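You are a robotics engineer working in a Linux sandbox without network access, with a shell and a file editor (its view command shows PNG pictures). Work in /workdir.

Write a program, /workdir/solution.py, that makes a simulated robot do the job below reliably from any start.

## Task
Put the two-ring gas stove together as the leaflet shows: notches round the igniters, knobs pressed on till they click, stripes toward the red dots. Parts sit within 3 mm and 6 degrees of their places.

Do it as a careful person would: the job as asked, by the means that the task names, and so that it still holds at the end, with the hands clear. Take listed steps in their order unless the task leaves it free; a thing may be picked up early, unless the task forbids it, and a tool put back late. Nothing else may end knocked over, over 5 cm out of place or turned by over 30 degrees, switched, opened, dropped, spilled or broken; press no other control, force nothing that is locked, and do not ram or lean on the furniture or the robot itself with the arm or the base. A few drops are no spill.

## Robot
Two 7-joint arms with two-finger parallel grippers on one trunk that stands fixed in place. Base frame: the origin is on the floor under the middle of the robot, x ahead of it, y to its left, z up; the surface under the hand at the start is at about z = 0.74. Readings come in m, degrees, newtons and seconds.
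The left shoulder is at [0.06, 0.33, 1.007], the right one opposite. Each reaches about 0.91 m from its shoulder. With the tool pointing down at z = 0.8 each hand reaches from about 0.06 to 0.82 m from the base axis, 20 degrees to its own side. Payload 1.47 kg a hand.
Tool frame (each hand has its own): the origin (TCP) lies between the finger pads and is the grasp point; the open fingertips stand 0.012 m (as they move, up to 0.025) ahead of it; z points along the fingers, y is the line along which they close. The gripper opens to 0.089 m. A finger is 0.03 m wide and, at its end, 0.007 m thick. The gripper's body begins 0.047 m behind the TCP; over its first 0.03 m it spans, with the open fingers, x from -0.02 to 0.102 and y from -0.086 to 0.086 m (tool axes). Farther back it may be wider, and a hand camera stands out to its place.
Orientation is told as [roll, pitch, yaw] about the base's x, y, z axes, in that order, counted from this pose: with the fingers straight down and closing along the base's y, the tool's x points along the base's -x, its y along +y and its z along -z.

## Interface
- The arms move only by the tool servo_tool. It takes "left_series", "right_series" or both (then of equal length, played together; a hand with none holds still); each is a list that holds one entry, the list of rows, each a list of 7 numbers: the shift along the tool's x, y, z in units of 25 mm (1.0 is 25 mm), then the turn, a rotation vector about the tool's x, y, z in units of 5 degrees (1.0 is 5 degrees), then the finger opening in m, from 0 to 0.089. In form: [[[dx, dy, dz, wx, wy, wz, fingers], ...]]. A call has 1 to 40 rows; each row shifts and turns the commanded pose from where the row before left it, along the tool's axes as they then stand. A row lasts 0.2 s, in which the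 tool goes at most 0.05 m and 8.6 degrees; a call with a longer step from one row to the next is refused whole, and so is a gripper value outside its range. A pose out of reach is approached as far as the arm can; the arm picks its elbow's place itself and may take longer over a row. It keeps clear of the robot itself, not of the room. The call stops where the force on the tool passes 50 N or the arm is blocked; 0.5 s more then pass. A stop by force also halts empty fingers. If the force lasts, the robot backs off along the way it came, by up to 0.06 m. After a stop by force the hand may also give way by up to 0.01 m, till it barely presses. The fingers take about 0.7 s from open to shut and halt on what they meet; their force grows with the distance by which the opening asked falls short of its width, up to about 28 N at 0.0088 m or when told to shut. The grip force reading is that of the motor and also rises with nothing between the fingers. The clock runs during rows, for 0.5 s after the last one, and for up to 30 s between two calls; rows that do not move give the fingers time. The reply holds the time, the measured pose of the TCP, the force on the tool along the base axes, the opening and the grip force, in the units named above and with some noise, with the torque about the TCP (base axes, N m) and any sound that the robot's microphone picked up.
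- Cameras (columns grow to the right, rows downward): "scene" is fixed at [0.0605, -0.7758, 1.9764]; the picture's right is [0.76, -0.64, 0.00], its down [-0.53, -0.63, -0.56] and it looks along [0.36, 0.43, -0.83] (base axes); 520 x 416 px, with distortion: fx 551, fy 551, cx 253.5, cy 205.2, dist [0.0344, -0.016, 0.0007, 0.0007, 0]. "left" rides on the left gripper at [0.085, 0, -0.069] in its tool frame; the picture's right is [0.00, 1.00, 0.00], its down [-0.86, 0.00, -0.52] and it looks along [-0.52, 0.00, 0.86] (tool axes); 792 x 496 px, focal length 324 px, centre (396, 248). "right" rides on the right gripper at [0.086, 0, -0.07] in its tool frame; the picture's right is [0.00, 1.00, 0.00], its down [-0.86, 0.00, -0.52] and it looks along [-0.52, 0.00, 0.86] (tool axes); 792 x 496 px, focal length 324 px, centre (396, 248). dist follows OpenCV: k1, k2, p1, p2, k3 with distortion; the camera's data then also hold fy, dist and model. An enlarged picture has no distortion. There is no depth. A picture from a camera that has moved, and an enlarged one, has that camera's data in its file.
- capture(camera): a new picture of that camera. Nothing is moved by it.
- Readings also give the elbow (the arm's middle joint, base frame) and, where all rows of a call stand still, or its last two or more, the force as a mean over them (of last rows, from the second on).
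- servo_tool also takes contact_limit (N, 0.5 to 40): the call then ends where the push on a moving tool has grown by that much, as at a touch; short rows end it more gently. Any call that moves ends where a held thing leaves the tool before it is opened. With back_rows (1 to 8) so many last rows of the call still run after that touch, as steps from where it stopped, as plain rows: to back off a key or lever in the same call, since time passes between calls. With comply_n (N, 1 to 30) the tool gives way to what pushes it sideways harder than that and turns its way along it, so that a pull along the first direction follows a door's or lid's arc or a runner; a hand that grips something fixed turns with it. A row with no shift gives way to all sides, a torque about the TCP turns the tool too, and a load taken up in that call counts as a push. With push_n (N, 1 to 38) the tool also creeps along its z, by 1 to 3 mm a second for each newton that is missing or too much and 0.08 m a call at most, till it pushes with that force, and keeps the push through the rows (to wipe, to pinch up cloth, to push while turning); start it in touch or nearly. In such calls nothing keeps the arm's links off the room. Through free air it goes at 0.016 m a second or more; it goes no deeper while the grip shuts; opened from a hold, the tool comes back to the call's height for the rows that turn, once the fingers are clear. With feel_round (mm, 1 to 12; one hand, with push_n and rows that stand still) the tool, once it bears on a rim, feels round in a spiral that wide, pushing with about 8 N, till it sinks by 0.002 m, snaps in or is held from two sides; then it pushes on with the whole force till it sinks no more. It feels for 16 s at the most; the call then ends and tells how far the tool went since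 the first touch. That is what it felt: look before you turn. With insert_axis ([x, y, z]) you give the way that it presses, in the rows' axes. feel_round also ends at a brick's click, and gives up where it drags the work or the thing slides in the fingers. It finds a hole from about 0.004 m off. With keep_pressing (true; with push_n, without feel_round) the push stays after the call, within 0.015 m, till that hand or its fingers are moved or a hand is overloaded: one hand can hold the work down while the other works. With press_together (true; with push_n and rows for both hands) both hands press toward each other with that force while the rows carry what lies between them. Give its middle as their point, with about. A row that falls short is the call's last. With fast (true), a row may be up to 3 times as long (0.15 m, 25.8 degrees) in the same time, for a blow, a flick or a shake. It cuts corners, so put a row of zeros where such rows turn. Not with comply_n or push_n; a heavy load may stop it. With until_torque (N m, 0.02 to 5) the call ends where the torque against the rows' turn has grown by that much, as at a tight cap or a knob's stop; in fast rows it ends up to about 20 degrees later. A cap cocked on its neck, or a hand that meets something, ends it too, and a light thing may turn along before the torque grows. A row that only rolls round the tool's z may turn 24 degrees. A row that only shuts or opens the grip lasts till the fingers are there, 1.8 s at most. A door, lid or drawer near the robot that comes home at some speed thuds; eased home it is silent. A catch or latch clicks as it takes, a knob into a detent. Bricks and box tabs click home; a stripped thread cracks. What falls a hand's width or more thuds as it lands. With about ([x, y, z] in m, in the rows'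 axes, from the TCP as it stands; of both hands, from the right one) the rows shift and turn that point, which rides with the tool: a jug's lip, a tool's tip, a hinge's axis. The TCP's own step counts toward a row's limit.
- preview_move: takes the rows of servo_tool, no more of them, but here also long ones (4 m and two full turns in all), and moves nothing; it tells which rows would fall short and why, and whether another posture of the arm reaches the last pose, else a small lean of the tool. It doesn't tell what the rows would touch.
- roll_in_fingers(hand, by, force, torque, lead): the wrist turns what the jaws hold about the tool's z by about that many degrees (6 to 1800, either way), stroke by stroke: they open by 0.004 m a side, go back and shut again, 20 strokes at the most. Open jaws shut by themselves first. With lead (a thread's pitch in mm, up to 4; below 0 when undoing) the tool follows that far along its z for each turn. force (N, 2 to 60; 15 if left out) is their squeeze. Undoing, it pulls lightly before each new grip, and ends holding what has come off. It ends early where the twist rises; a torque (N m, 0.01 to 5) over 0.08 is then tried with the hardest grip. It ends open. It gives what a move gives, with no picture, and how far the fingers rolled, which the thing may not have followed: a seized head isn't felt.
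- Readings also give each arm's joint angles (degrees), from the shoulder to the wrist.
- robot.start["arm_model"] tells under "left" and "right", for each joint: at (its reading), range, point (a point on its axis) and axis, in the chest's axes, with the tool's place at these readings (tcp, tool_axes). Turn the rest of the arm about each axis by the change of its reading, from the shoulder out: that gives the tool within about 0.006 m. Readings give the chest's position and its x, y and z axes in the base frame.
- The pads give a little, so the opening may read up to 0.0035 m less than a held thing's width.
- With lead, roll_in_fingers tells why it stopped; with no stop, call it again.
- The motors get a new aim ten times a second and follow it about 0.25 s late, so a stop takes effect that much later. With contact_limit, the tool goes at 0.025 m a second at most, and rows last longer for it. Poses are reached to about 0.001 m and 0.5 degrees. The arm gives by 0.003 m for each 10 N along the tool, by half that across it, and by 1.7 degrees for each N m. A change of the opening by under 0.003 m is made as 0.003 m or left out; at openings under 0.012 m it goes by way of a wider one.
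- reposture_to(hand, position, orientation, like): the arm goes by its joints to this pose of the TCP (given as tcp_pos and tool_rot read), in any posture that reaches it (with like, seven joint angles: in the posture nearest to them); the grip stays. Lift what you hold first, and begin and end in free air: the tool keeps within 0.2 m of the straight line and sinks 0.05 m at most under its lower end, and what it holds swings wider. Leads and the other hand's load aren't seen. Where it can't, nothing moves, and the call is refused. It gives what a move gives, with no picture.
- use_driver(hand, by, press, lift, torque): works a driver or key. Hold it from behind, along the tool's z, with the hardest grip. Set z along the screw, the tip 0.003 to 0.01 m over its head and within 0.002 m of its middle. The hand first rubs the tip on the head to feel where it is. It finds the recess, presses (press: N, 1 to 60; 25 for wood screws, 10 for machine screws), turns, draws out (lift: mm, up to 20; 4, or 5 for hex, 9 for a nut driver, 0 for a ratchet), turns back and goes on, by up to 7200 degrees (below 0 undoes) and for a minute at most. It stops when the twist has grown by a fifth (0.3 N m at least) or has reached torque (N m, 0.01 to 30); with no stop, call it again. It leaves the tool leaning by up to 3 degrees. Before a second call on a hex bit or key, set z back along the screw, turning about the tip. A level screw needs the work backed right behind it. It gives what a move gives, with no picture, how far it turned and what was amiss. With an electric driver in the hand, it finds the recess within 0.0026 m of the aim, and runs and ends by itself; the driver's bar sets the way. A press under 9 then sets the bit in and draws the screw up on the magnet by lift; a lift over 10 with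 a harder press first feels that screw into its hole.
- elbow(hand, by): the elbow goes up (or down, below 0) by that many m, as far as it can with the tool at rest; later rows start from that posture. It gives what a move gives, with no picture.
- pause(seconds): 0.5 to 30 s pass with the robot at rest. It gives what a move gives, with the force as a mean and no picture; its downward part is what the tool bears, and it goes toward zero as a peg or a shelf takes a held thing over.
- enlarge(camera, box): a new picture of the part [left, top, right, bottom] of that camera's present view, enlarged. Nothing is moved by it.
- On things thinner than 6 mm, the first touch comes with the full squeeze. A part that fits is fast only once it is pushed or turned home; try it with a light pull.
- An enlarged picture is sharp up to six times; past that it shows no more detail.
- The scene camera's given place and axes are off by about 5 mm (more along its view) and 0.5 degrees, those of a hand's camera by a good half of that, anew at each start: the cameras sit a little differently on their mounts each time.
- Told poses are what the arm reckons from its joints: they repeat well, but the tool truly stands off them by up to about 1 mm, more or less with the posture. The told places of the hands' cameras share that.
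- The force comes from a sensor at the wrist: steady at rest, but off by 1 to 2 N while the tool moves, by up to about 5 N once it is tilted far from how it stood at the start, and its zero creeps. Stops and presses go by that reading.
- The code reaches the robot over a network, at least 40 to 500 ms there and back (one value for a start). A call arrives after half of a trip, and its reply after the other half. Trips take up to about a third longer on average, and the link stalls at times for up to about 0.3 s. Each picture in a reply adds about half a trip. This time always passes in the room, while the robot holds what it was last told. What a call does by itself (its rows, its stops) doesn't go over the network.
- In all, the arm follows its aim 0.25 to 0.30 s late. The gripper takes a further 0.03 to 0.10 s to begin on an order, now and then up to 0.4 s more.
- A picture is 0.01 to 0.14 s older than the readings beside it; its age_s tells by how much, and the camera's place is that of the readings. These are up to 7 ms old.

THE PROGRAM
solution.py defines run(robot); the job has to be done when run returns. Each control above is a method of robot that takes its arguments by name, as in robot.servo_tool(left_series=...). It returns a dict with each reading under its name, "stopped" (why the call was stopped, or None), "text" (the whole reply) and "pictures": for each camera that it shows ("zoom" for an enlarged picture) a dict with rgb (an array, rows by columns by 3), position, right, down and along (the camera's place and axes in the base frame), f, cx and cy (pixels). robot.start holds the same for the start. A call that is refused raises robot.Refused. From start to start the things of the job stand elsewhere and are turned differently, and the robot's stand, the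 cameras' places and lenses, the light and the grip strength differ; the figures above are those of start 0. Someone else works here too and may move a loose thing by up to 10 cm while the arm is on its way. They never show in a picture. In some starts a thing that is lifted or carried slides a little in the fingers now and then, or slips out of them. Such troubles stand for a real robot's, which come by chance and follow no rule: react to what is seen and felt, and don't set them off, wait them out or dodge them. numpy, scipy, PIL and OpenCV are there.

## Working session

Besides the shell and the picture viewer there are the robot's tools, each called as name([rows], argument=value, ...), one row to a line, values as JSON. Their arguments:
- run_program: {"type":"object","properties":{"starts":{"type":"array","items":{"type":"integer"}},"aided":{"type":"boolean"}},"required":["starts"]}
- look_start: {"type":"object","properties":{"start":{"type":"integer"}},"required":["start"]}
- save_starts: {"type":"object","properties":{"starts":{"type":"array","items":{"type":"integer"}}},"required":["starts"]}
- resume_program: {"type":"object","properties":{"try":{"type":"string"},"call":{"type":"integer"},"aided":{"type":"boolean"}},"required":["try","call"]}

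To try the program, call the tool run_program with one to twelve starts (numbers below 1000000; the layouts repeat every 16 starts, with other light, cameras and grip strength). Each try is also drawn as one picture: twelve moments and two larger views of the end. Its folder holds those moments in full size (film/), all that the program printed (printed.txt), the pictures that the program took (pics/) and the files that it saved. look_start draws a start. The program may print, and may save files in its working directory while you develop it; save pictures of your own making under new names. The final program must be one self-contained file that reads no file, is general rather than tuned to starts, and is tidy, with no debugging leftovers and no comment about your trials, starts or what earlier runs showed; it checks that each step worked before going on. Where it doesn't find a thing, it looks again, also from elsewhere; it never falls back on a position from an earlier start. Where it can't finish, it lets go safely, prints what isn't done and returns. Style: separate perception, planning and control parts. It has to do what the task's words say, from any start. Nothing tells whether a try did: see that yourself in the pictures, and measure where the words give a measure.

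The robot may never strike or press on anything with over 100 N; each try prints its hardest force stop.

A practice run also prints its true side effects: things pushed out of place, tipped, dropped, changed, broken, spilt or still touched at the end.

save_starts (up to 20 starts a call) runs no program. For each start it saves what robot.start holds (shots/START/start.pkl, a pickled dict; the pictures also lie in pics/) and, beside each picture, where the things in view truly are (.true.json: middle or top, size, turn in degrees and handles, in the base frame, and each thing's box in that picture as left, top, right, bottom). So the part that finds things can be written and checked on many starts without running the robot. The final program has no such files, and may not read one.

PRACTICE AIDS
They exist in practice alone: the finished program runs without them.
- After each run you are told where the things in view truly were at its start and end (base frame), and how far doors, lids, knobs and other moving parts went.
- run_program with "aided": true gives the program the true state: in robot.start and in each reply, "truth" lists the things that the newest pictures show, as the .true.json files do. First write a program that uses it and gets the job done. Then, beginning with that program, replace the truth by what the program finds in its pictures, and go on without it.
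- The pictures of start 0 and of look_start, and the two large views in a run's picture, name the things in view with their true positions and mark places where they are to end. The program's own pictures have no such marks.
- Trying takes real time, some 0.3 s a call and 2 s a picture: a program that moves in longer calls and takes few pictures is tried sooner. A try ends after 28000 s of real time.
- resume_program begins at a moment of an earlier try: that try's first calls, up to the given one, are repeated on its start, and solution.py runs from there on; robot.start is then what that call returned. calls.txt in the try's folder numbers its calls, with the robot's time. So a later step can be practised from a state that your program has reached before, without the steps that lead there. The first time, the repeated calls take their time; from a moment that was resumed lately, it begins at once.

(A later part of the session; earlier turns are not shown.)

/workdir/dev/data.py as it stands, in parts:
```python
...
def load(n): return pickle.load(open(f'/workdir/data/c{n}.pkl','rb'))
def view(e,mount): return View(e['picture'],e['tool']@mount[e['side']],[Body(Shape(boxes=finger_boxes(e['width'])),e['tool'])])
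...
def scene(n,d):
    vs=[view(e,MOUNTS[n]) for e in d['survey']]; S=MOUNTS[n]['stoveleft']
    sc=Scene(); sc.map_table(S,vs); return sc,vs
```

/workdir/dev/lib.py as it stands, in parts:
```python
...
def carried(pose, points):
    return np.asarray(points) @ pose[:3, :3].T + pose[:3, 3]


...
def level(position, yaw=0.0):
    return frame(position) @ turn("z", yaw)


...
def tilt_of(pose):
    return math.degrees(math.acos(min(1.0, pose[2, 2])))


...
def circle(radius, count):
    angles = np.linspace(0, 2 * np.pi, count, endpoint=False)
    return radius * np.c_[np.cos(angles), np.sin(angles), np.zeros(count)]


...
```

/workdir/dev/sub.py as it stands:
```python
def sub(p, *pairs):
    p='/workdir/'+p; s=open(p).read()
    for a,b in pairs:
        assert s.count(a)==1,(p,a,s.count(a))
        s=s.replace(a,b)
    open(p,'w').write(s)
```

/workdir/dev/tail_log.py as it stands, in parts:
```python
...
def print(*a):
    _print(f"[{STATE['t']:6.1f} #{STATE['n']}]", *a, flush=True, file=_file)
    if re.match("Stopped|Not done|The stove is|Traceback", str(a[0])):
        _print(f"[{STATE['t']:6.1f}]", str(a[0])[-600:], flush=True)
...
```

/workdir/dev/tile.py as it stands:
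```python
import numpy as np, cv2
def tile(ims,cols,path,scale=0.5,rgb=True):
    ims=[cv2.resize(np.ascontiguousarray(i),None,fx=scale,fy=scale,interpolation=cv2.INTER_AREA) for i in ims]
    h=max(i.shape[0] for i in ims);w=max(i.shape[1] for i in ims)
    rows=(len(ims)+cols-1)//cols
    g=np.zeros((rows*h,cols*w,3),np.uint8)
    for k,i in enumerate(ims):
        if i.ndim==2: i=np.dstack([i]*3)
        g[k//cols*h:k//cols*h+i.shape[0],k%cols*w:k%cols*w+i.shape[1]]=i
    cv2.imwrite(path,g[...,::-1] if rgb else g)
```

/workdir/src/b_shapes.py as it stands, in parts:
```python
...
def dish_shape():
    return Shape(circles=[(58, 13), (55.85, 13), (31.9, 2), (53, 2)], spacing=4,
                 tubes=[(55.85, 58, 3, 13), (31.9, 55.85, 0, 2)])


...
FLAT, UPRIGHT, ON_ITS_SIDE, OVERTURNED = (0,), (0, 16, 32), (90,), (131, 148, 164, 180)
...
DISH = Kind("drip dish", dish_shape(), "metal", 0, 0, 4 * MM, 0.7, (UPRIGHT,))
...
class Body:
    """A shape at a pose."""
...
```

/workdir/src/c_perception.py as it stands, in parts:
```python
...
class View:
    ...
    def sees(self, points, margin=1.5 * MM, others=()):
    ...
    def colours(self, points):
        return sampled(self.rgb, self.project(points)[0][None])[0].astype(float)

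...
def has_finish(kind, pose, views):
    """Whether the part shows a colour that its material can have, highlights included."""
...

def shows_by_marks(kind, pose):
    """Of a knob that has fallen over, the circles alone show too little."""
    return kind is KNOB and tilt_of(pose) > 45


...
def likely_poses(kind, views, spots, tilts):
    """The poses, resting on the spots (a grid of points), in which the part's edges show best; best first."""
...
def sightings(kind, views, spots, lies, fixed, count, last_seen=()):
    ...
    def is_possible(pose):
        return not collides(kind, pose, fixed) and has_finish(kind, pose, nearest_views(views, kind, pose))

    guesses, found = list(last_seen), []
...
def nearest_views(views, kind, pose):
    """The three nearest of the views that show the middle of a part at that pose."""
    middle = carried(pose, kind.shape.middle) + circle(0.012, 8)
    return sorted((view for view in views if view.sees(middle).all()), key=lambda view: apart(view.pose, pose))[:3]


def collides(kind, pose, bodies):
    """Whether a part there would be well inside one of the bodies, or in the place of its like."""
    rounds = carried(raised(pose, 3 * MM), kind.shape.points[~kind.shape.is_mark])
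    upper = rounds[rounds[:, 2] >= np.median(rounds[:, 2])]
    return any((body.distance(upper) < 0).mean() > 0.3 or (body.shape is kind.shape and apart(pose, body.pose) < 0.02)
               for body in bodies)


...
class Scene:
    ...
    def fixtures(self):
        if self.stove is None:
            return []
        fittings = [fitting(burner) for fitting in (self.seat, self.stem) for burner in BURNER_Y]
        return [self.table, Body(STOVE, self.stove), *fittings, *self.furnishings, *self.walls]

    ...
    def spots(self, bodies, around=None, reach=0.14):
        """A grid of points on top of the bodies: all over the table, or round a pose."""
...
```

```bash
cd /workdir; for f in dev/build.sh dev/data.py dev/t_find.py dev/t_plan.py dev/x_search.py dev/tail_log.py dev/tail_drop.py dev/logs.py dev/dropsheet.py dev/sub.py dev/summ.sh dev/show.sh; do echo "=== $f"; cat $f; done; ls runs | tail -30
```

```text
=== dev/build.sh
#!/bin/bash
cd /workdir; cat src/[a-f]_*.py > dev/lib.py; cat dev/lib.py $1 > solution.py; python3 -m py_compile solution.py && echo built
=== dev/data.py
import sys,pickle,time; sys.path.insert(0,'/workdir/dev')
from lib import *
from tile import tile
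np.set_printoptions(precision=2,suppress=True,linewidth=200)
def load(n): return pickle.load(open(f'/workdir/data/c{n}.pkl','rb'))
def view(e,mount): return View(e['picture'],e['tool']@mount[e['side']],[Body(Shape(boxes=finger_boxes(e['width'])),e['tool'])])
def stove_truth(d):
    st=[t for t in d['truth'] if t['name'].startswith('two')][0]
    return level([*st['centre'][:2],0.7965],st['yaw']+90)@frame((-0.0795,0,0))
def draw(v,bodies,others=(),crop=None,size=300):
    im=np.ascontiguousarray(v.rgb.copy())
    s=1;o=np.zeros(2)
    if crop is not None:
        px=v.project(carried(crop.pose,crop.shape.points))[0]; c=(px.min(0)+px.max(0))/2; h=np.ptp(px,axis=0).max()*0.62
        s=size/(2*h); o=c-h
        im=cv2.warpAffine(im,np.array([[s,0,-o[0]*s],[0,s,-o[1]*s]]),(size,size),flags=cv2.INTER_CUBIC)
    for b in bodies:
        P=carried(b.pose,b.shape.points); m=v.sees(P,others=(b,*others))
        for p,k in zip((v.project(P[m])[0]-o)*s,b.shape.is_mark[m]):
            cv2.circle(im,tuple((p*16).astype(int).tolist()),12,(255,0,255) if k else (0,255,0),-1,cv2.LINE_AA,4)
    return im
def text(im,s,y=14):
    cv2.putText(im,s,(3,y),cv2.FONT_HERSHEY_SIMPLEX,0.42,(0,0,0),3,cv2.LINE_AA); cv2.putText(im,s,(3,y),cv2.FONT_HERSHEY_SIMPLEX,0.42,(255,255,0),1,cv2.LINE_AA); return im
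MOUNTS=pickle.load(open('/workdir/data/mounts.pkl','rb'))
NAMES={'drip dish':'dish','large burner head':'large head','small burner head':'small head','large flame ring':'large ring','small flame ring':'small ring','large burner lid':'large lid','small burner lid':'small lid','round pan support':'support','stove knob':'knob'}
def parts_of(ts): return [t for t in ts if t['name'] in NAMES]
def foot(t): return np.array(t['centre'])-[0,0,t['size'][2]/2]
KINDS={'drip dish':DISH,'large burner head':HEADS['large'],'small burner head':HEADS['small'],'large flame ring':RINGS['large'],'small flame ring':RINGS['small'],'large burner lid':LIDS['large'],'small burner lid':LIDS['small'],'round pan support':SUPPORT,'stove knob':KNOB}
YAW0={SUPPORT:45,KNOB:90,HEADS['large']:-90,HEADS['small']:-90}
def errs(k,pose,t):
    c=carried(pose,[0,0,{DISH:6.35,SUPPORT:23,KNOB:13}.get(k,8.5 if 'head' in k.name else 5.5 if 'ring' in k.name else 4.5)*MM])
    return np.r_[(c-t['centre'])*1e3,tilt_of(pose)-t['tilt'],wrapped(yaw_of(pose)-t['yaw']-YAW0[k],k.period) if k.period else 0]
def scene(n,d):
    vs=[view(e,MOUNTS[n]) for e in d['survey']]; S=MOUNTS[n]['stoveleft']
    sc=Scene(); sc.map_table(S,vs); return sc,vs
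=== dev/t_find.py
import sys; sys.path.insert(0,'/workdir/dev')
from data import *
import lib
DEBUG=[]; m0=lib.measured
def m(kind,pose,*a,**k):
    r=m0(kind,pose,*a,**k); DEBUG.append((kind,r[0],r[1],pose)); return r
lib.measured=m
for n in map(int,sys.argv[1:]):
    d=load(n); sc,vs=scene(n,d); t=time.time(); DEBUG.clear()
    kinds=[p.kind for p in sc.parts]
    found=find_parts(kinds,vs,sc.spots(),sc.fixtures()); t=time.time()-t
    T=parts_of([t for e in d['survey'] for t in e['truth']])
    line=f'{n} {t:.0f}s '; lo=[]; 
    for k,p in zip(kinds,found):
        if p is None:
            line+=f'\n   MISSING {k.name}'
            for x in DEBUG:
                if x[0] is k: line+=f'\n      {x[3][:3,3]*1e3} {x[1][:3,3]*1e3} {x[2]:.2f}'
            line+=str([(t['centre'],t['tilt']) for t in T if KINDS[t['name']] is k])
            continue
        tr=min([t for t in T if KINDS[t['name']] is k],key=lambda t:np.linalg.norm(p[:3,3]-t['centre']))
        e=errs(k,p,tr); s=[x[2] for x in DEBUG if x[1] is p][0]; lo.append(s)
        if np.abs(e[:3]).max()>3 or abs(e[3])>7 or abs(e[4])>8: line+=f"\n   {k.name} err {e} tilt {tr['tilt']} score {s:.2f}"
    false=[(round(x[2],2),x[0].name) for x in DEBUG if not any(p is not None and apart(x[1],p)<0.015 for p in found)]
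    print(line,'\n  ',np.array(lo),'false',sorted(false)[::-1][:3],len(DEBUG),flush=True)
=== dev/t_plan.py
import sys; sys.path.insert(0,'dev')
from data import *
class R: pass
for n in map(int,sys.argv[1:]):
    d=load(n); sc,vs=scene(n,d); sc.find_loose_parts(vs)
    r=R(); r.start=pickle.load(open(f'shots/{n-16}/start.pkl','rb')); job=Job(r); job.scene=sc
    out=[]
    for a in job.arms:
        a.pose=home_pose(a.build); a.joints=a.build.joints_for(a.pose)
        def rep(p,a=a): a.pose=p; a.joints=a.build.joints_for(p); cnt[0]+=1
        a.reposture=rep
    for part in sc.parts:
        if part.pose is None: out.append(f'{part}: MISSING'); continue
        # true pose
        t=min([t for t in parts_of([t for e in d['survey'] for t in e['truth']]) if KINDS[t['name']] is part.kind],key=lambda t:math.dist(t['centre'],part.pose[:3,3]))
        if t['tilt']==0: part.pose=level([*t['centre'][:2],sc.table_map.height+(BOARD_HEIGHT if t['foot_top_z'][0]>.745 else 0)],t['yaw']+YAW0.get(part.kind,0))
        else:
            for c in d['close']:
                if math.dist(c['t']['centre'],t['centre'])<0.005:
                    part.pose=measured(part.kind,part.pose,[view(c[x],MOUNTS[n]) for x in 'AB'],Doubt(3*MM,4*MM,12,180))[0]
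        t0=time.time(); cnt=[0]
        try:
            job.look_down_on(part.pose)
            arm,grip,fin=job.choose_grip(part,[]); tool=part.pose@grip.tool
            job.travel(arm,backed_off(tool)); arm.load=Body(part.kind.shape,inverse(grip.tool)); arm.width=grip.width
            arm.pose=raised(tool,STAND_OFF); arm.joints=arm.build.joints_for(arm.pose)
            ob=job.obstacles(arm,part); c,place=plan_placing(arm.build,arm.load,grip.width,alike(part.kind,sc.place(part)),ob)
            pt=place@grip.tool; h=hover_pose(arm.build,pt,grip.width,arm.load,ob); job.travel(arm,h,part); arm.load=None
            arm.pose=backed_off(pt); arm.joints=arm.build.joints_for(arm.pose)
            cr=crowding(arm.build,tool,(grip.width,grip.opening),ob)
            s=f"{arm.side[0]} g{grip.cost:.1f} tilt{tilt_of(tool@FINGERS_DOWN):.0f}/{tilt_of(pt@FINGERS_DOWN):.0f} spin{arm.build.spin(tool):.0f}/{arm.build.spin(pt):.0f} cr{cr:.1f} c{c:.1f} h{(h-pt)[2,3]*1e3:.0f} legs{cnt[0]} {time.time()-t0:.0f}s"
            if grip.cost>0 or cr>0.5 or c>2 or cnt[0]>5 or time.time()-t0>5 or not fin: out.append(f'{part} {part.pose[:2,3]} t{t["tilt"]}: '+s+('' if fin else ' STAGED'))
        except Setback as e: out.append(f'{part} {part.pose[:2,3]} t{t["tilt"]}: FAIL {e}')
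        part.pose=sc.place(part); part.done=True
    print(n,'\n   '.join(['']+out),flush=True)
=== dev/x_search.py
import sys; sys.path.insert(0,'/workdir/dev')
from dropsheet import *
import lib
def heights(points,bodies):
    return np.max([b.pose[2,3]+b.shape.top(carried(inverse(level(b.pose[:3,3],yaw_of(b.pose))),points)) for b in bodies]+[np.full(points.shape[:-1],0.0)],0)
def postures(kind):
    out=[]
    for tilt in (0,16,32,90,131,148,164,180):
        if tilt==131 and kind is not KNOB: continue
        if kind in RINGS.values() and tilt>90: break
        if kind in (DISH,SUPPORT) and tilt>50: break
        n=max(1,round(18*math.sin(math.radians(tilt))))
        for az in np.arange(n)*360/n:
            for yaw in (range(0,180,45) if kind is KNOB else [0]):
                out.append(turn('z',az)@turn('y',tilt)@turn('z',yaw))
    return out
def search(kind,views,centre,reach,bodies,count=12,blurf=0.075):
    shape=kind.shape; R=shape.tubes[0,1]; cell=max(3*MM,0.1*R); blur=max(1.8*MM,0.06*R)
    st=np.arange(-reach,reach,cell); grid=np.dstack(np.meshgrid(st+centre[0],st+centre[1],0.,indexing='ij'))
    relief=heights(grid,bodies).astype(np.float32)
    ground=grid.copy(); ground[...,2]=relief
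    seen=[v.sees(ground.reshape(-1,3),4*MM) for v in views]
    idx=np.dstack(np.meshgrid(np.arange(len(st)),np.arange(len(st)))).reshape(-1,2).astype(np.float32)
    best=np.zeros(len(idx),np.float32); bp=np.tile(np.eye(4),(len(idx),1,1))
    for P in postures(kind):
        P=P@frame(-shape.middle)
        pr=carried(P,shape.probes[::max(1,len(shape.probes)//48)])
        z=np.full(relief.shape,-1,np.float32)
        for p in pr:
            z=np.maximum(z,cv2.warpAffine(relief,np.float32([[1,0,-p[1]/cell],[0,1,-p[0]/cell]]),relief.shape[::-1],flags=cv2.INTER_NEAREST)-p[2])
        poses=np.tile(P,(len(idx),1,1)); poses[:,:3,3]+=np.c_[grid.reshape(-1,3)[:,:2],z.ravel()]
        vis=np.flatnonzero(~shape.hides(shape.points,carried(inverse(P),[0,0,0.3]),-0.25*MM)&((kind is KNOB)|~shape.is_mark))
        vis=vis[np.linspace(0,len(vis)-1,40).astype(int)]
        sc=np.zeros(len(idx)); 
        for v,m in zip(views,seen):
            if m.any(): sc[m]+=v.agreement(poses[m],shape.points[vis],shape.tangents[vis],blur)
        sc/=np.maximum(np.sum(seen,0),1)
        b=sc>best; best[b]=sc[b]; bp[b]=poses[b]
    S=best.reshape(relief.shape); pk=np.flatnonzero((S==cv2.dilate(S,np.ones((5,5))))&(S>0.2))
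    pk=pk[np.argsort(-best[pk])]
    return bp[pk],best[pk]
def cases():
    for r in ('52','53','54','55','56'):
        L=getlog('020_start'+r)
        for x in L['drops']:
            if 'photos' in x and x['photos'][1]>x['photos'][0]: yield r,x['n']
def setup(r,n):
    L=getlog('020_start'+r); x,w,z=photos('020_start'+r,n); sc=lscene(L,n)
    for p,(pose,done) in zip(sc.parts,x['parts']): p.pose,p.done=pose,done
    return sc,sc.parts[x['part']],x,[lview(e) for e in w],[lview(e) for e in z]
def one(c):
    cv2.setNumThreads(1)
    sc,part,x,w,z=setup(*c); t=time.time()
    poses,s=search(part.kind,w,x['fell_from'][:3,3],0.15,sc.bodies(part))
    d=np.array([np.linalg.norm(carried(p,part.kind.shape.middle)-x['truth']['centre']) for p in poses])
    k=np.flatnonzero(d<0.009)
    return f"{c} {part.kind.name:18} tilt {x['truth']['tilt']:3} rank {k[0] if len(k) else -1:3} "+(f"s {s[k[0]]:.2f} tilt {tilt_of(poses[k[0]]):4.0f} d {d[k[0]]*1e3:.1f}" if len(k) else f"nearest {d.min()*1e3:.0f}")+f" top {s[:3]} {time.time()-t:.1f}s"
if __name__=='__main__':
    from multiprocessing import Pool
    cs=list(cases())
    with Pool(4) as p:
        for l in sorted(p.map(one,cs),key=lambda l:l.split(')')[1].split('tilt')[0].split()[-1]): print(l)
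=== dev/tail_log.py


# ---------------- dev logging (not part of the final program)
import pickle, re, time, traceback
np.set_printoptions(precision=2, suppress=True, linewidth=200)
LOG = {"views": [], "events": []}
STATE = {"t": 0.0, "truth": [], "ctx": [], "n": 0}
_print = print
_file = open("log.txt", "w")
def print(*a):
    _print(f"[{STATE['t']:6.1f} #{STATE['n']}]", *a, flush=True, file=_file)
    if re.match("Stopped|Not done|The stove is|Traceback", str(a[0])):
        _print(f"[{STATE['t']:6.1f}]", str(a[0])[-600:], flush=True)
_call0 = Arm._call
def _call(self, control, **arguments):
    STATE["n"] += 1
    r = _call0(self, control, **arguments)
    STATE["t"] = r.get("time", STATE["t"])
    if r.get("truth"):
        STATE["truth"] = r["truth"]
    text = r["text"]
    if arguments.get("feel_round"):
        print("   FEEL", " / ".join(l for l in text.splitlines() if "first touch" in l or "felt" in l or "stopped" in l)[:400], "| tool x", self.pose[:2, 0])
    notes = [l for l in text.splitlines() if re.search("leant|hardest|heard|stopped|short|slid|left the", l)]
    if notes or r["stopped"]:
        print("   ~", self.side, control, {k: v for k, v in arguments.items() if not k.endswith("series")} if control == "servo_tool" else "",
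              "|", str(r["stopped"]).split(";")[0].replace("the force on the tool changed by as much as was asked", "touch").replace("stopped in ", ""), "|", " / ".join(n[:160] for n in notes if not n.startswith("stopped")), "F", r.get(f"{self.side}_ft_force"))
    return r
Arm._call = _call
_view0 = Arm._view
def _view(self, picture):
    v = _view0(self, picture)
    p = dict(picture); p["rgb"] = cv2.imencode(".png", picture["rgb"])[1]
    LOG["views"].append(dict(n=STATE["n"], ctx=list(STATE["ctx"]), side=self.side, picture=p, tool=self.pose.copy(), pose=v.pose.copy(), mount=self.mount.copy(), width=self.width,
                             load=None if self.load is None else self.load.pose.copy(), truth=STATE["truth"]))
    return v
Arm._view = _view
_Y0 = {SUPPORT: 45, KNOB: 90, HEADS["large"]: -90, HEADS["small"]: -90}
def _truth_err(kind, pose):
    name = {"pan support": "round pan support", "knob": "stove knob"}.get(kind.name, kind.name)
    ts = [t for t in STATE["truth"] if t["name"] == name]
    if not ts or pose is None:
        return ""
    c = carried(pose, [0, 0, {DISH: 6.35, SUPPORT: 23, KNOB: 13}.get(kind, 8.5 if "head" in name else 5.5 if "ring" in name else 4.5) * MM])
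    t = min(ts, key=lambda t: math.dist(t["centre"], c))
    return "err" + str(np.r_[(c - t["centre"]) * 1e3, tilt_of(pose) - t.get("tilt", 0), wrapped(yaw_of(pose) - t["yaw"] - _Y0[kind], kind.period) if kind.period else 0])
def _ps(pose):
    return "None" if pose is None else f"({pose[0,3]:.4f} {pose[1,3]:.4f} {pose[2,3]:.4f} yaw {yaw_of(pose):.1f} tilt {tilt_of(pose):.1f})"
_measured0 = measured
def measured(kind, pose, views, doubt, others=()):
    p, q = _measured0(kind, pose, views, doubt, others)
    if STATE["ctx"] and STATE["ctx"][-1] in ("remeasure", "measure_load", "confirms"):
        d = inverse(pose) @ p
        print(f"     {STATE['ctx'][-1]}: q {q:.2f} {_ps(p)} moved {d[:3,3]*1e3} {rotation_between(pose, p)} {_truth_err(kind, p)}")
    LOG["events"].append(dict(n=STATE["n"], ctx=list(STATE["ctx"]), kind=kind.name, start=pose, pose=p, q=q)) if STATE["ctx"] and STATE["ctx"][-1] in ("remeasure", "measure_load", "confirms") else None
    return p, q
_fitted0 = fitted
def fitted(body, views, doubt, others=(), which=None, **kw):
    p, q = _fitted0(body, views, doubt, others, which, **kw)
    if STATE["ctx"] and STATE["ctx"][-1] == "sighted_place":
        print(f"     guide: match {q:.2f} {_ps(p)} moved {(p - body.pose)[:3,3]*1e3}")
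        LOG["events"].append(dict(n=STATE["n"], ctx=list(STATE["ctx"]), kind="guide", start=body.pose, pose=p, q=q))
    return p, q
def _wrap(cls, name, after=None, static=False):
    f0 = getattr(cls, name)
    def f(*a, **k):
        STATE["ctx"].append(name)
        try:
            r = f0(*a, **k)
        finally:
            STATE["ctx"].pop()
        if after:
            after(r, *a)
        return r
    setattr(cls, name, staticmethod(f) if static else f)
def _after_find(r, scene, views):
    print("stove", _ps(scene.stove), "table front", round(scene.table_map.front, 3), scene.table_map.sides, "walls", [round(w.pose[1, 3], 3) for w in scene.walls])
    print("furnishings", [_ps(b.pose) for b in scene.furnishings])
    for p in scene.parts:
        if not p.done:
            print("   ", p, _ps(p.pose))
_wrap(Scene, "sighted_place")
_wrap(Scene, "find_loose_parts", _after_find)
_wrap(Scene, "refresh", lambda r, *a: r and print("   refresh: gone", [str(p) for p in r]))
_wrap(Job, "choose_grip", lambda r, job, part, sh: print(f"   grip: {r[0].side} final {r[2]} cost {r[1].cost:.1f} tilt {tilt_of(part.pose @ r[1].tool @ FINGERS_DOWN):.0f} spin {r[0].build.spin(part.pose @ r[1].tool):.0f} open {r[1].opening:.3f}"))
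_wrap(Arm, "lower", lambda r, arm, place, *a: print(f"   lower: left over {arm.height_over(place)*1e3:.1f} mm"))
_wrap(Scene, "confirms", lambda r, *a: r or print("   NOT confirmed"))
_wrap(Arm, "grasp", lambda r, arm, *a: print(f"   grasp: width {arm.width:.4f}"))
for _n in ("remeasure", "measure_load", "examine", "approach", "pick", "hover", "seat", "set_aside", "survey", "look_round", "free_hand", "inspect"):
    _wrap(Job, _n)
_try0 = Job.fit
def _try(self, part):
    print(f"== {part} (try {part.tries})")
    STATE["ctx"] = [str(part)]
    sc = self.scene
    LOG.setdefault("scenes", []).append(dict(n=STATE["n"], stove=sc.stove, height=sc.table_map.height, front=sc.table_map.front, sides=sc.table_map.sides, walls=[w.pose for w in sc.walls],
        furnishings=[(b.shape is BOARD, b.pose) for b in sc.furnishings], parts=[(p.pose, p.done) for p in sc.parts]))
    return _try0(self, part)
Job.fit = _try
_cal0 = calibrated
def calibrated(views, mount, stove):
    r = _cal0(views, mount, stove)
    print("calibrated: miss", round(r[2] * 1e3, 2), "mount shift", (inverse(mount) @ r[0])[:3, 3] * 1e3, rotation_between(mount, r[0]), _ps(r[1]))
    return r
_run0 = run
def run(robot):
    try:
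        _run0(robot)
    except Exception:
        print(traceback.format_exc())
    print("cpu", time.process_time())
    pickle.dump(LOG, open("log.pkl", "wb"))
=== dev/tail_drop.py


# ---------------- dev: drop every part once on its way, photograph it, and go on to the next
import random as _random
LOG["drops"] = []
def _truth_of(job, part, near):
    arm = job.arms[0]
    arm._call("pause", seconds=1.5)
    arm._call("capture", camera="scene")
    name = {"pan support": "round pan support", "knob": "stove knob"}.get(part.kind.name, part.kind.name)
    ts = [t for t in STATE["truth"] if t["name"] == name]
    twin = [p for p in job.scene.parts if p.kind is part.kind and p is not part and p.pose is not None]
    if twin and len(ts) > 1:
        ts.remove(min(ts, key=lambda t: math.dist(t["centre"][:2], twin[0].pose[:2, 3])))
    return min(ts, key=lambda t: math.dist(t["centre"][:2], near[:2, 3])) if ts else None
_RND = _random.Random()
_hover1 = Job.hover
def _drop_on_way(self, arm, part, share):
    places, obstacles = alike(part.kind, self.scene.place(part)), self.obstacles(arm, part)
    place = plan_placing(arm.build, arm.load, arm.width, places, obstacles)[1]
    goal = hover_pose(arm.build, place @ inverse(arm.load.pose), arm.width, arm.load, obstacles)
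    poses = route(arm.build, arm.joints, arm.pose, goal, arm.width, obstacles, arm.load)
    js = [np.array(arm.joints)] + [arm.build.joints_for(p) for p in poses]
    path = [arm.build.forward(j)[0] for a, b in zip(js, js[1:]) for j in np.linspace(a, b, 200)[1:]]
    path = path + between(goal, moved(goal, ((place @ inverse(arm.load.pose)) - goal)[:3, 3] * (1, 1, 0)), 0.002, 1)
    steps, last = [], arm.pose
    for p in path:
        if not is_near(p, last, 0.032, 7):
            steps.append(p); last = p
    steps.append(path[-1])
    k = min(len(steps) - 1, int(share * len(steps)))
    rows, here = [], arm.pose
    for i, pose in enumerate(steps[:k + 3]):
        rows.append([*((inverse(here) @ pose)[:3, 3] / 0.025).tolist(), *(rotation_between(here, pose) / 5).tolist(), 0.0 if i < k else min(OPEN, arm.width + 0.004)])
        here = pose
    load = arm.load
    for first in range(0, len(rows), 40):
        arm._read(arm._call("servo_tool", **{f"{arm.side}_series": [rows[first:first + 40]]}))
    arm.opening = min(OPEN, arm.held_width + 0.004)
    print(f"   DROP {part} at step {k}/{len(steps)} {_ps(steps[k] @ load.pose)}")
    return steps[k] @ load.pose
def _hover(self, arm, part):
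    if getattr(part, "dropped", 0) >= (DROPS_EACH if part.kind.shape.radius < 0.05 or not PHOTOS else part.burner == "large") or _RND.random() > DROP_CHANCE:
        return _hover1(self, arm, part)
    part.dropped = getattr(part, "dropped", 0) + 1
    at = _drop_on_way(self, arm, part, _RND.random() * (0.8 if part.kind is not KNOB else 0.6))
    arm.held_width = 1.0
    truth = _truth_of(self, part, at)
    print("   LANDED", truth)
    sc = self.scene
    LOG["drops"].append(dict(n=STATE["n"], part=sc.parts.index(part), at=at, truth=truth, all=STATE["truth"], parts=[(p.pose, p.done) for p in sc.parts], fell_from=arm.held.pose))
    if PHOTOS and truth and truth["centre"][2] > 0.7 and (truth["tilt"] > 4 or _RND.random() < 0.3):
        load, opening = arm.load, arm.opening
        arm.let_go()
        first = STATE["n"]
        spot = level(truth["centre"])
        aim = LOG["drops"][-1]["fell_from"][:3, 3].copy(); aim[2] = sc.ground(aim)
        a = self.arms_by_nearness(frame(aim))[0]
        part.pose = level((*truth["centre"][:2], sc.ground(np.array(truth["centre"]))))
        for pose in poses_round(a.build, a.mount, aim, self.obstacles(a)):
            try:
                self.travel(a, pose)
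            except Setback:
                continue
            a.set_opening(OPEN)
            STATE["ctx"].append("photo"); a.capture(); a.enlarge(Body(Shape(circles=[(part.kind.shape.radius / MM + 4, 0)]), spot)); STATE["ctx"].pop()
        LOG["drops"][-1]["photos"] = (first, STATE["n"])
        self.in_hand = None
        part.pose = level((*truth["centre"][:2], sc.ground(np.array(truth["centre"]))))
        if truth["tilt"] > 40:
            part.done = True
            sc.extra = getattr(sc, "extra", []) + [Body(Shape(tubes=[(0, part.kind.shape.radius / MM, -20, 20)]), spot)]
    raise Setback("it slipped out of the fingers")
Job.hover = _hover
_assemble0 = Job.assemble
def _assemble(self):
    if not PHOTOS:
        return _assemble0(self)
    self.get_ready()
    for part in self.scene.parts:
        while not part.done and part.tries < 2 + DROPS_EACH:
            part.tries += 1
            try:
                self.fit(part)
            except Setback as setback:
                print(f"Trouble with the {part}: {setback}.")
        part.done = True
Job.assemble = _assemble
=== dev/logs.py
import sys,pickle,glob; sys.path.insert(0,'/workdir/dev')
from data import *
def runlog(d):
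    return pickle.load(open(glob.glob(f'/workdir/runs/{d}*/log.pkl')[0],'rb'))
def lview(e):
    p=dict(e['picture']); p['rgb']=cv2.imdecode(p['rgb'],cv2.IMREAD_UNCHANGED)
    return View(p,e['pose'],[Body(Shape(boxes=finger_boxes(e['width'])),e['tool'])])
ALLK={k.name:k for k in KINDS.values()}
def sheet(L,ns,path,cols=3,w=520,overlay=True):
    ims=[]
    for e in L['views']:
        if e['n'] in ns:
            v=lview(e); evs=[x for x in L['events'] if x['n']==e['n'] and x['kind']!='guide']
            im=draw(v,[Body(ALLK[x['kind']].shape,x['pose']) for x in evs[-1:]] if overlay else [])
            im=cv2.resize(im,(w,int(w*im.shape[0]/im.shape[1])),interpolation=cv2.INTER_AREA)
            ims.append(text(im,f"#{e['n']} {' '.join(e['ctx'][-1:])}"))
    h=max(i.shape[0] for i in ims); ims=[np.pad(i,((0,h-i.shape[0]),(0,0),(0,0))) for i in ims]
    while len(ims)%cols: ims.append(np.zeros_like(ims[0]))
    out=np.vstack([np.hstack(ims[i:i+cols]) for i in range(0,len(ims),cols)])
    cv2.imwrite(path,out[...,::-1])
if __name__=='__main__':
    a,b=int(sys.argv[2]),int(sys.argv[3])
    sheet(runlog(sys.argv[1]),range(a,b+1),'/workdir/v.png',overlay=len(sys.argv)<5)
def lscene(L,n):
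    s=[x for x in L['scenes'] if x['n']<n][-1]; sc=Scene(); sc.stove=s['stove']
    class TM: pass
    sc.table_map=TM(); sc.table_map.height,sc.table_map.front,sc.table_map.sides=s['height'],s['front'],s['sides']
    sc.table=Body(TABLE,level((s['front'],0,s['height']))); sc.walls=[Body(WALL,p) for p in s['walls']]
    sc.furnishings=[Body(BOARD if b else LEAFLET,p) for b,p in s['furnishings']]
    for p,(pose,done) in zip(sc.parts,s['parts']): p.pose,p.done,p.lost=pose,done,pose is None
    return sc
=== dev/dropsheet.py
import sys; sys.path.insert(0,'/workdir/dev')
from logs import *
_L={}
def getlog(r):
    if r not in _L: _L[r]=runlog(r)
    return _L[r]
def photos(r,n):
    L=getlog(r); x=[x for x in L['drops'] if x['n']==n][0]; a,b=x['photos']
    es=[e for e in L['views'] if a<e['n']<=b]
    return x,es[0::2],es[1::2]
if __name__=='__main__':
    ims=[]
    for s in sys.argv[1:]:
        r,n=s.split(':'); x,wide,zoom=photos('019_start'+r,int(n))
        for e in zoom[:2]:
            im=lview(e).rgb; h,w=im.shape[:2]; im=cv2.resize(im[:,(w-h)//2:(w+h)//2],(270,270),interpolation=cv2.INTER_AREA)
            ims.append(text(im,f"{s} tilt {x['truth']['tilt']}"))
    while len(ims)%6: ims.append(np.zeros_like(ims[0]))
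    cv2.imwrite('/workdir/v.png',np.vstack([np.hstack(ims[i:i+6]) for i in range(0,len(ims),6)])[...,::-1])
=== dev/sub.py
def sub(p, *pairs):
    p='/workdir/'+p; s=open(p).read()
    for a,b in pairs:
        assert s.count(a)==1,(p,a,s.count(a))
        s=s.replace(a,b)
    open(p,'w').write(s)
=== dev/summ.sh
#!/bin/bash
for d in "$@"; do echo "--- $d"; W=200 /workdir/dev/show.sh $d "Trouble|stopped [0-9-]|leant|hardest|gone|Stopped|Not done|together|None\)|None$|final False|heard: [^s]|Traceback|Error|NOT|couldn't|limit': 8|feel_round" | grep -v "\] *~.*| None |  F"; /workdir/dev/show.sh $d "lower" | awk '{printf "%s ", $(NF-1)}'; echo; done
=== dev/show.sh
#!/bin/bash
# usage: show.sh run_dir [pattern]
sed -e 's/stopped: stopped in row \([0-9]*\) ([a-z]* hand): the force on the tool changed by as much as was asked; the commanded pose now lies on the row.s line, as far along as the tool got/touch r\1/' $(ls $1/log.txt $1/printed.txt 2>/dev/null | head -1) | cut -c1-${W:-170} | grep -E "${2:-.}"
012_start30
012_start31
013_start32
013_start33
014_start33
015_start34
015_start35
015_start36
015_start37
015_start38
015_start39
016_start34
017_start35
018_start40
018_start41
018_start42
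018_start43
018_start44
018_start45
018_start46
018_start47
019_start48
019_start49
019_start50
019_start51
020_start52
020_start53
020_start54
020_start55
020_start56
```

```bash
cd /workdir; dev/build.sh; sed -i 's/sc.spots(),sc.fixtures()/sc.spots(sc.fixtures()),sc.fixtures()/' dev/t_find.py; export OMP_NUM_THREADS=1 OPENBLAS_NUM_THREADS=1; (python3 dev/t_find.py 16 17 18 19 20 21 22 23 > tmp/f1.txt 2>&1 &  python3 dev/t_find.py 24 25 26 27 28 29 30 31 > tmp/f2.txt 2>&1; wait); cat tmp/f1.txt tmp/f2.txt
```

```text
built
16 21s  
   [1.01 0.97 1.06 0.99 0.99 1.   0.95 0.98 1.   0.95 1.08 1.06] false [(0.61, 'large burner head'), (0.45, 'large burner lid'), (0.42, 'large burner head')] 48
17 23s  
   [0.94 0.93 1.01 0.99 1.02 0.96 1.   0.93 1.01 1.   1.04 1.01] false [(0.51, 'large burner head'), (0.37, 'small burner head'), (0.35, 'small burner lid')] 55
18 23s  
   [0.98 0.97 1.06 1.   1.   0.96 1.01 0.98 1.   0.99 1.07 1.07] false [(0.48, 'large burner head'), (0.39, 'large burner lid'), (0.38, 'small burner head')] 49
19 22s 
   MISSING drip dish
      [519.98 369.   746.39] [518.83 369.54 748.26] 0.98
      [660.98 354.   746.39] [658.   357.24 743.25] 0.42
      [495.98 360.   746.39] [496.74 362.73 747.64] 0.27
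      [492.98 375.   746.39] [495.23 371.25 745.59] 0.25
      [543.98 369.   746.39] [541.98 367.04 744.68] 0.23[([0.519, 0.37, 0.755], 0), ([0.535, -0.525, 0.755], 9), ([0.519, 0.37, 0.755], 0), ([0.535, -0.525, 0.755], 9), ([0.519, 0.37, 0.755], 0), ([0.535, -0.525, 0.755], 9), ([0.519, 0.37, 0.755], 0), ([0.535, -0.525, 0.755], 9), ([0.519, 0.37, 0.755], 0), ([0.535, -0.525, 0.755], 9), ([0.519, 0.37, 0.755], 0), ([0.535, -0.525, 0.755], 9)] 
   [0.98 0.93 0.83 1.04 0.8  0.92 0.85 1.03 0.99 1.13 0.95] false [(0.53, 'large burner head'), (0.41, 'large burner head'), (0.39, 'small burner head')] 52
20 24s  
   [1.01 0.85 0.93 1.   0.96 1.   0.97 0.96 1.01 0.97 1.07 0.96] false [(0.56, 'large burner head'), (0.45, 'large burner head'), (0.44, 'large burner lid')] 53
21 23s  
   [1.02 0.9  1.02 1.01 0.97 0.98 0.99 0.91 0.97 0.95 1.07 0.91] false [(0.55, 'large burner head'), (0.5, 'small burner lid'), (0.5, 'large burner lid')] 56
22 21s  
   [0.96 0.92 1.02 0.92 0.89 0.85 0.86 0.95 1.05 0.97 1.04 0.89] false [(0.5, 'large burner lid'), (0.49, 'large burner head'), (0.42, 'large burner lid')] 48
23 21s  
   [0.96 0.88 0.94 0.97 0.87 1.01 0.89 1.02 0.97 0.93 0.96 0.82] false [(0.56, 'large burner head'), (0.52, 'large burner head'), (0.41, 'small burner head')] 50
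24 21s 
   MISSING drip dish
      [ 573.98 -345.    745.07] [ 572.3  -345.14  749.19] 1.03
      [ 552.98 -147.    745.07] [ 552.7  -144.57  745.23] 0.17[([0.557, 0.58, 0.753], 7), ([0.573, -0.345, 0.755], 0), ([0.557, 0.58, 0.753], 7), ([0.573, -0.345, 0.755], 0), ([0.557, 0.58, 0.753], 7), ([0.573, -0.345, 0.755], 0), ([0.557, 0.58, 0.753], 7), ([0.573, -0.345, 0.755], 0), ([0.557, 0.58, 0.753], 7), ([0.573, -0.345, 0.755], 0), ([0.557, 0.58, 0.753], 7), ([0.573, -0.345, 0.755], 0)]
   large flame ring err [ 1.27 -0.14 -3.55  0.09  0.  ] tilt 0 score 1.00
   pan support err [ 3.02  0.7  -5.02 -0.09  0.49] tilt 5 score 1.00 
   [1.03 0.96 1.02 1.   0.88 0.84 0.97 1.   0.94 1.04 1.04] false [(0.71, 'large burner lid'), (0.67, 'large burner lid'), (0.64, 'large burner lid')] 52
25 22s 
   small burner lid err [-1.03 -0.12 -2.97 10.68  0.  ] tilt 0 score 0.91
   knob err [   0.82   -1.12    2.78   10.83 -174.07] tilt 0 score 1.01 
   [0.95 0.9  0.96 0.93 1.   0.92 0.99 0.91 1.01 0.97 1.01 1.01] false [(0.59, 'large burner head'), (0.45, 'knob'), (0.36, 'small burner head')] 52
26 25s 
   drip dish err [-2.16 -0.35 -1.63  9.4   0.  ] tilt 0 score 0.89 
   [1.01 0.89 0.88 0.96 0.94 1.05 0.89 0.97 0.98 0.9  0.95 0.89] false [(0.54, 'small burner head'), (0.47, 'large burner head'), (0.46, 'large burner lid')] 55
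27 23s  
   [0.97 0.97 0.97 0.98 1.05 1.02 0.99 0.97 0.98 0.96 1.01 0.98] false [(0.55, 'large burner head'), (0.4, 'small burner head'), (0.34, 'knob')] 50
28 25s 
   knob err [  2.6    1.37  -5.94 -16.18  24.04] tilt 25 score 0.64 
   [0.99 0.89 0.99 1.01 0.98 0.94 0.96 0.99 1.   0.97 1.02 0.64] false [(0.58, 'large burner head'), (0.47, 'large flame ring'), (0.41, 'large burner head')] 53
29 24s  
   [0.96 0.93 1.07 0.94 1.02 0.91 0.87 0.86 1.   0.95 1.05 0.91] false [(0.41, 'large burner lid'), (0.41, 'large burner lid'), (0.41, 'knob')] 60
30 25s  
   [0.99 0.92 0.98 1.03 0.99 0.96 0.98 0.96 1.01 0.99 0.97 0.94] false [(0.55, 'large burner head'), (0.47, 'large burner lid'), (0.42, 'small burner lid')] 57
31 22s  
   [0.98 0.86 0.94 0.95 0.96 0.81 0.94 0.94 0.99 0.96 0.96 0.88] false [(0.64, 'large burner lid'), (0.47, 'small burner lid'), (0.47, 'large burner head')] 52
```

```bash
cd /workdir; ls bak/v2; awk '/^# ---- the parts/,/^def stripe_shows/' bak/v2/c_perception.py; awk '/^def find_parts/,/^# ---- what is known/' bak/v2/c_perception.py
```

```text
a_geometry.py
b_shapes.py
c_perception.py
d_planning.py
e_control.py
f_job.py
# ---- the parts

def has_finish(kind, pose, view):
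    """Whether the part's face has a colour that its material can show, highlights included."""
    inner, outer, _, top = kind.shape.tubes[0, :4]
    face = carried(pose, circle((inner + 3 * outer) / 4, 32) + (0, 0, top))
    face = face[view.sees(face)]
    if len(face) < 8:
        return False
    red, green, blue = np.median(view.colours(face), 0)
    light, warmth = (red + green + blue) / 3 / view.white, (red - blue) / (red + blue + 10)
    return {"metal": abs(warmth) < 0.15 and light > 0.33, "brass": warmth > 0.17 or (warmth > 0 and light > 0.9),
            "enamel": light < 0.72, "plastic": abs(warmth) < 0.2 and light < 1.15}[kind.finish]


def likely_places(kind, view, spots, fixed, count):
    """Level poses at those of the spots (a grid of points) where the part's circles show best."""
    shape = kind.shape
    rounds = np.flatnonzero(~shape.is_mark & ~shape.hides(shape.points, np.array([0, 0, 1.0]), -0.25 * MM))
    rounds = rounds[::max(1, len(rounds) // 36)]
    seen = view.sees(spots.reshape(-1, 3), 4 * MM).reshape(spots.shape[:2])
    poses = np.tile(np.eye(4), (seen.sum(), 1, 1))
    poses[:, :3, 3] = spots[seen]
    scores = np.zeros(seen.shape, np.float32)
    scores[seen] = np.concatenate([np.zeros(0)] + [
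        view.agreement(poses[first:first + 8000], shape.points[rounds], shape.tangents[rounds], 1.8 * MM)
        for first in range(0, len(poses), 8000)])
    peaks = (scores == cv2.dilate(scores, np.ones((7, 7)))) & (scores > 0.2)
    places = (frame(spot) for spot in spots[peaks][np.argsort(-scores[peaks])])
    fitting = (pose for pose in places if has_finish(kind, pose, view) and not overlaps(kind, pose, fixed))
    return list(itertools.islice(fitting, count))


def stripe_shows(pose, views):
def find_parts(kinds, views, spots, fixed, last_seen=()):
    """Poses for parts of these kinds, off the fixed bodies; None for one not found.
    They are looked for at the spots, and where bodies of their shape were last seen."""
    fits, standing = [], [body for body in fixed if body.shape not in (TABLE, BOARD)]
    for kind in dict.fromkeys(kinds):
        guesses = [body.pose for body in last_seen if body.shape is kind.shape]
        for view in views:
            for pose in likely_places(kind, view, spots, fixed, kinds.count(kind) + 2):
                if all(apart(pose, other) > 0.012 for other in guesses):
                    guesses.append(pose)
        fits += [(kind, *measured(kind, pose, nearest_views(views, pose), Doubt(3 * MM, 3 * MM, 7, 180), standing))
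                 for pose in guesses]
    found, taken = [None] * len(kinds), []
    for kind, pose, quality in sorted(fits, key=lambda fit: -fit[2]):
        slots = [index for index, wanted in enumerate(kinds) if wanted is kind and found[index] is None]
        rivals = taken + [body for body in fixed if body.shape is kind.shape]
        clash = overlaps(kind, pose, fixed + taken) or any(apart(pose, body.pose) < 0.02 for body in rivals)
        if slots and quality > 0.6 and not clash:
            found[slots[0]] = pose
            taken.append(Body(kind.shape, pose))
    return found


def nearest_views(views, pose):
    """The two nearest of the views that show the middle of a part at that pose."""
    showing = [view for view in views if view.sees(carried(pose, circle(0.012, 8))).all()]
    return sorted(showing, key=lambda view: apart(view.pose, pose))[:2]


def overlaps(kind, pose, bodies):
    """Whether a part there would be well inside one of the bodies."""
    rounds = kind.shape.points[~kind.shape.is_mark]
    points = carried(raised(pose, 3 * MM), rounds[rounds[:, 2] > rounds[:, 2].mean()])
    return any((body.distance(points) < 0).mean() > 0.3 for body in bodies)


# ---- what is known
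```

```bash
cd /workdir; cat > tmp/q.py <<'E'
import sys; sys.path.insert(0,'/workdir/dev')
from data import *
for n,c in ((19,[0.535,-0.525,0.755]),(24,[0.557,0.58,0.753])):
    d=load(n); sc,vs=scene(n,d); fx=sc.fixtures()
    P=likely_poses(DISH,vs,sc.spots(fx),FLAT)
    print(n,len(P),sc.table_map.sides)
    for i,p in enumerate(P):
        if math.dist(p[:2,3],c[:2])<0.02: print(i,p[:3,3],collides(DISH,p,fx),has_finish(DISH,p,nearest_views(vs,DISH,p)),len(nearest_views(vs,DISH,p)))
    P=likely_poses(DISH,vs,sc.spots(fx,level(c),0.1),UPRIGHT)
    for i,p in enumerate(P[:3]): print('up',i,p[:3,3],tilt_of(p),collides(DISH,p,fx),has_finish(DISH,p,nearest_views(vs,DISH,p)))
E
python3 tmp/q.py
```

```text
19 8 [-0.62  0.58]
1 [ 0.53 -0.52  0.75] False False 2
up 0 [ 0.53 -0.53  0.75] 0.0 False False
up 1 [ 0.63 -0.58  0.75] 15.999999999999972 False False
up 2 [ 0.63 -0.55  0.75] 15.999999999999972 False False
24 9 [-0.47  0.73]
1 [0.56 0.58 0.75] False False 1
up 0 [0.56 0.58 0.75] 15.999999999999972 False True
up 1 [0.5  0.66 0.75] 15.999999999999972 False False
up 2 [0.63 0.62 0.75] 31.99999999999999 False False
```

```bash
cd /workdir; cat > tmp/e.py <<'E'
import sys; sys.path.insert(0,'/workdir/dev')
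from sub import sub
sub('src/b_shapes.py',("tubes=[(55.85, 58, 3, 13), (31.9, 55.85, 0, 2)])","tubes=[(31.9, 55.85, 0, 2), (55.85, 58, 3, 13)])"))
s=open('/workdir/src/c_perception.py').read()
a=s.index('def has_finish'); b=s.index('def shows_by_marks')
s=s[:a]+'''def has_finish(kind, pose, view):
    """Whether the part shows a colour that its material can have, highlights included."""
    inner, outer, low, high = kind.shape.tubes[0, :4]
    if 60 < tilt_of(pose) < 120:
        face = carried(pose, circle(outer, 32) + (0, 0, (low + high) / 2))
    else:
        face = carried(pose, circle((inner + 3 * outer) / 4, 32) + (0, 0, high if tilt_of(pose) < 90 else low))
    face = face[view.sees(face, others=(Body(kind.shape, pose),))]
    if len(face) < 8:
        return False
    red, green, blue = np.median(view.colours(face), 0) / view.white
    light, warmth = (red + green + blue) / 3, (red - blue) / (red + blue + 0.06)
    finish = kind.finish if tilt_of(pose) < 120 else "plain"
    return {"metal": abs(warmth) < 0.15 and light > 0.33, "brass": warmth > 0.17 or (warmth > 0 and light > 0.9),
            "enamel": light < 0.72, "plain": abs(warmth) < 0.2 and light < 1.15}[finish]


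'''+s[b:]
open('/workdir/src/c_perception.py','w').write(s)
sub('src/c_perception.py',("""        return not collides(kind, pose, fixed) and has_finish(kind, pose, nearest_views(views, kind, pose))
""","""        return (not collides(kind, pose, fixed)
                and any(has_finish(kind, pose, view) for view in nearest_views(views, kind, pose)))
"""))
E
python3 tmp/e.py; dev/build.sh;  export OMP_NUM_THREADS=1 OPENBLAS_NUM_THREADS=1; (python3 dev/t_find.py 16 17 18 19 20 21 22 23 > tmp/f1.txt 2>&1 &  python3 dev/t_find.py 24 25 26 27 28 29 30 31 > tmp/f2.txt 2>&1; wait); cat tmp/f1.txt tmp/f2.txt | cut -c1-220
```

```text
built
16 23s  
   [1.01 0.97 1.06 0.99 0.99 1.   0.95 0.98 1.   0.95 1.08 1.06] false [(0.61, 'large burner head'), (0.45, 'large burner lid'), (0.36, 'small burner head')] 54
17 24s  
   [0.94 0.93 1.01 0.99 1.02 0.96 1.   0.93 1.01 1.   1.04 1.01] false [(0.51, 'large burner head'), (0.37, 'small burner head'), (0.35, 'small burner lid')] 58
18 25s  
   [0.98 0.97 1.06 1.   1.   0.96 1.01 0.98 1.   0.99 1.07 1.07] false [(0.48, 'large burner head'), (0.45, 'large burner lid'), (0.39, 'large burner lid')] 57
19 25s  
   [0.98 0.83 0.93 0.83 1.04 0.8  0.92 0.85 1.03 0.99 1.13 0.95] false [(0.53, 'large burner head'), (0.4, 'large burner lid'), (0.39, 'small burner head')] 56
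20 25s  
   [1.01 0.85 0.93 1.   0.96 1.   0.97 0.96 1.01 0.97 1.07 0.96] false [(0.56, 'large burner head'), (0.38, 'small burner head'), (0.37, 'large burner lid')] 57
21 23s  
   [1.02 0.9  1.02 1.01 0.97 0.98 0.99 0.91 0.97 0.95 1.07 0.91] false [(0.6, 'large burner lid'), (0.55, 'large burner head'), (0.42, 'small flame ring')] 57
22 24s  
   [0.96 0.92 1.02 0.92 0.89 0.85 0.86 0.95 1.05 0.97 1.04 0.89] false [(0.63, 'large burner lid'), (0.49, 'large burner head'), (0.42, 'large burner lid')] 56
23 25s  
   [0.96 0.88 0.94 0.97 0.87 1.01 0.89 1.02 0.97 0.93 0.96 0.82] false [(0.56, 'large burner head'), (0.41, 'small burner lid'), (0.41, 'small burner head')] 57
24 24s 
   large flame ring err [ 1.27 -0.14 -3.55  0.09  0.  ] tilt 0 score 1.00
   pan support err [ 3.02  0.7  -5.02 -0.09  0.49] tilt 5 score 1.00 
   [1.03 0.94 0.96 1.02 1.   0.88 0.84 0.97 1.   0.94 1.04 1.04] false [(0.64, 'large burner lid'), (0.52, 'large burner head'), (0.44, 'small burner head')] 59
25 24s 
   small burner lid err [-1.03 -0.12 -2.97 10.68  0.  ] tilt 0 score 0.91
   knob err [   0.82   -1.12    2.78   10.83 -174.07] tilt 0 score 1.01 
   [0.95 0.9  0.96 0.93 1.   0.92 0.99 0.91 1.01 0.97 1.01 1.01] false [(0.62, 'large burner lid'), (0.59, 'large burner head'), (0.45, 'large burner lid')] 59
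26 27s 
   drip dish err [-2.16 -0.35 -1.63  9.4   0.  ] tilt 0 score 0.89 
   [1.01 0.89 0.88 0.96 0.94 1.05 0.89 0.97 0.98 0.9  0.95 0.89] false [(0.59, 'large burner lid'), (0.54, 'small burner head'), (0.47, 'large burner head')] 59
27 26s  
   [0.97 0.97 0.97 0.98 1.05 1.02 0.99 0.97 0.98 0.96 1.01 0.98] false [(0.55, 'large burner head'), (0.4, 'small burner head'), (0.37, 'large burner lid')] 58
28 25s 
   knob err [  2.6    1.37  -5.94 -16.18  24.04] tilt 25 score 0.64 
   [0.99 0.89 0.99 1.01 0.98 0.94 0.96 0.99 1.   0.97 1.02 0.64] false [(0.58, 'large burner head'), (0.47, 'large flame ring'), (0.37, 'small burner lid')] 59
29 26s  
   [0.96 0.93 1.07 0.94 1.02 0.91 0.87 0.86 1.   0.95 1.05 0.91] false [(0.5, 'large burner lid'), (0.41, 'large burner lid'), (0.41, 'knob')] 61
30 26s  
   [0.99 0.92 0.98 1.03 0.99 0.96 0.98 0.96 1.01 0.99 0.97 0.94] false [(0.57, 'large burner lid'), (0.55, 'large burner head'), (0.47, 'large burner lid')] 59
31 23s  
   [0.98 0.86 0.94 0.95 0.96 0.81 0.94 0.94 0.99 0.96 0.96 0.88] false [(0.64, 'large burner lid'), (0.47, 'large burner head'), (0.4, 'large burner lid')] 55
```

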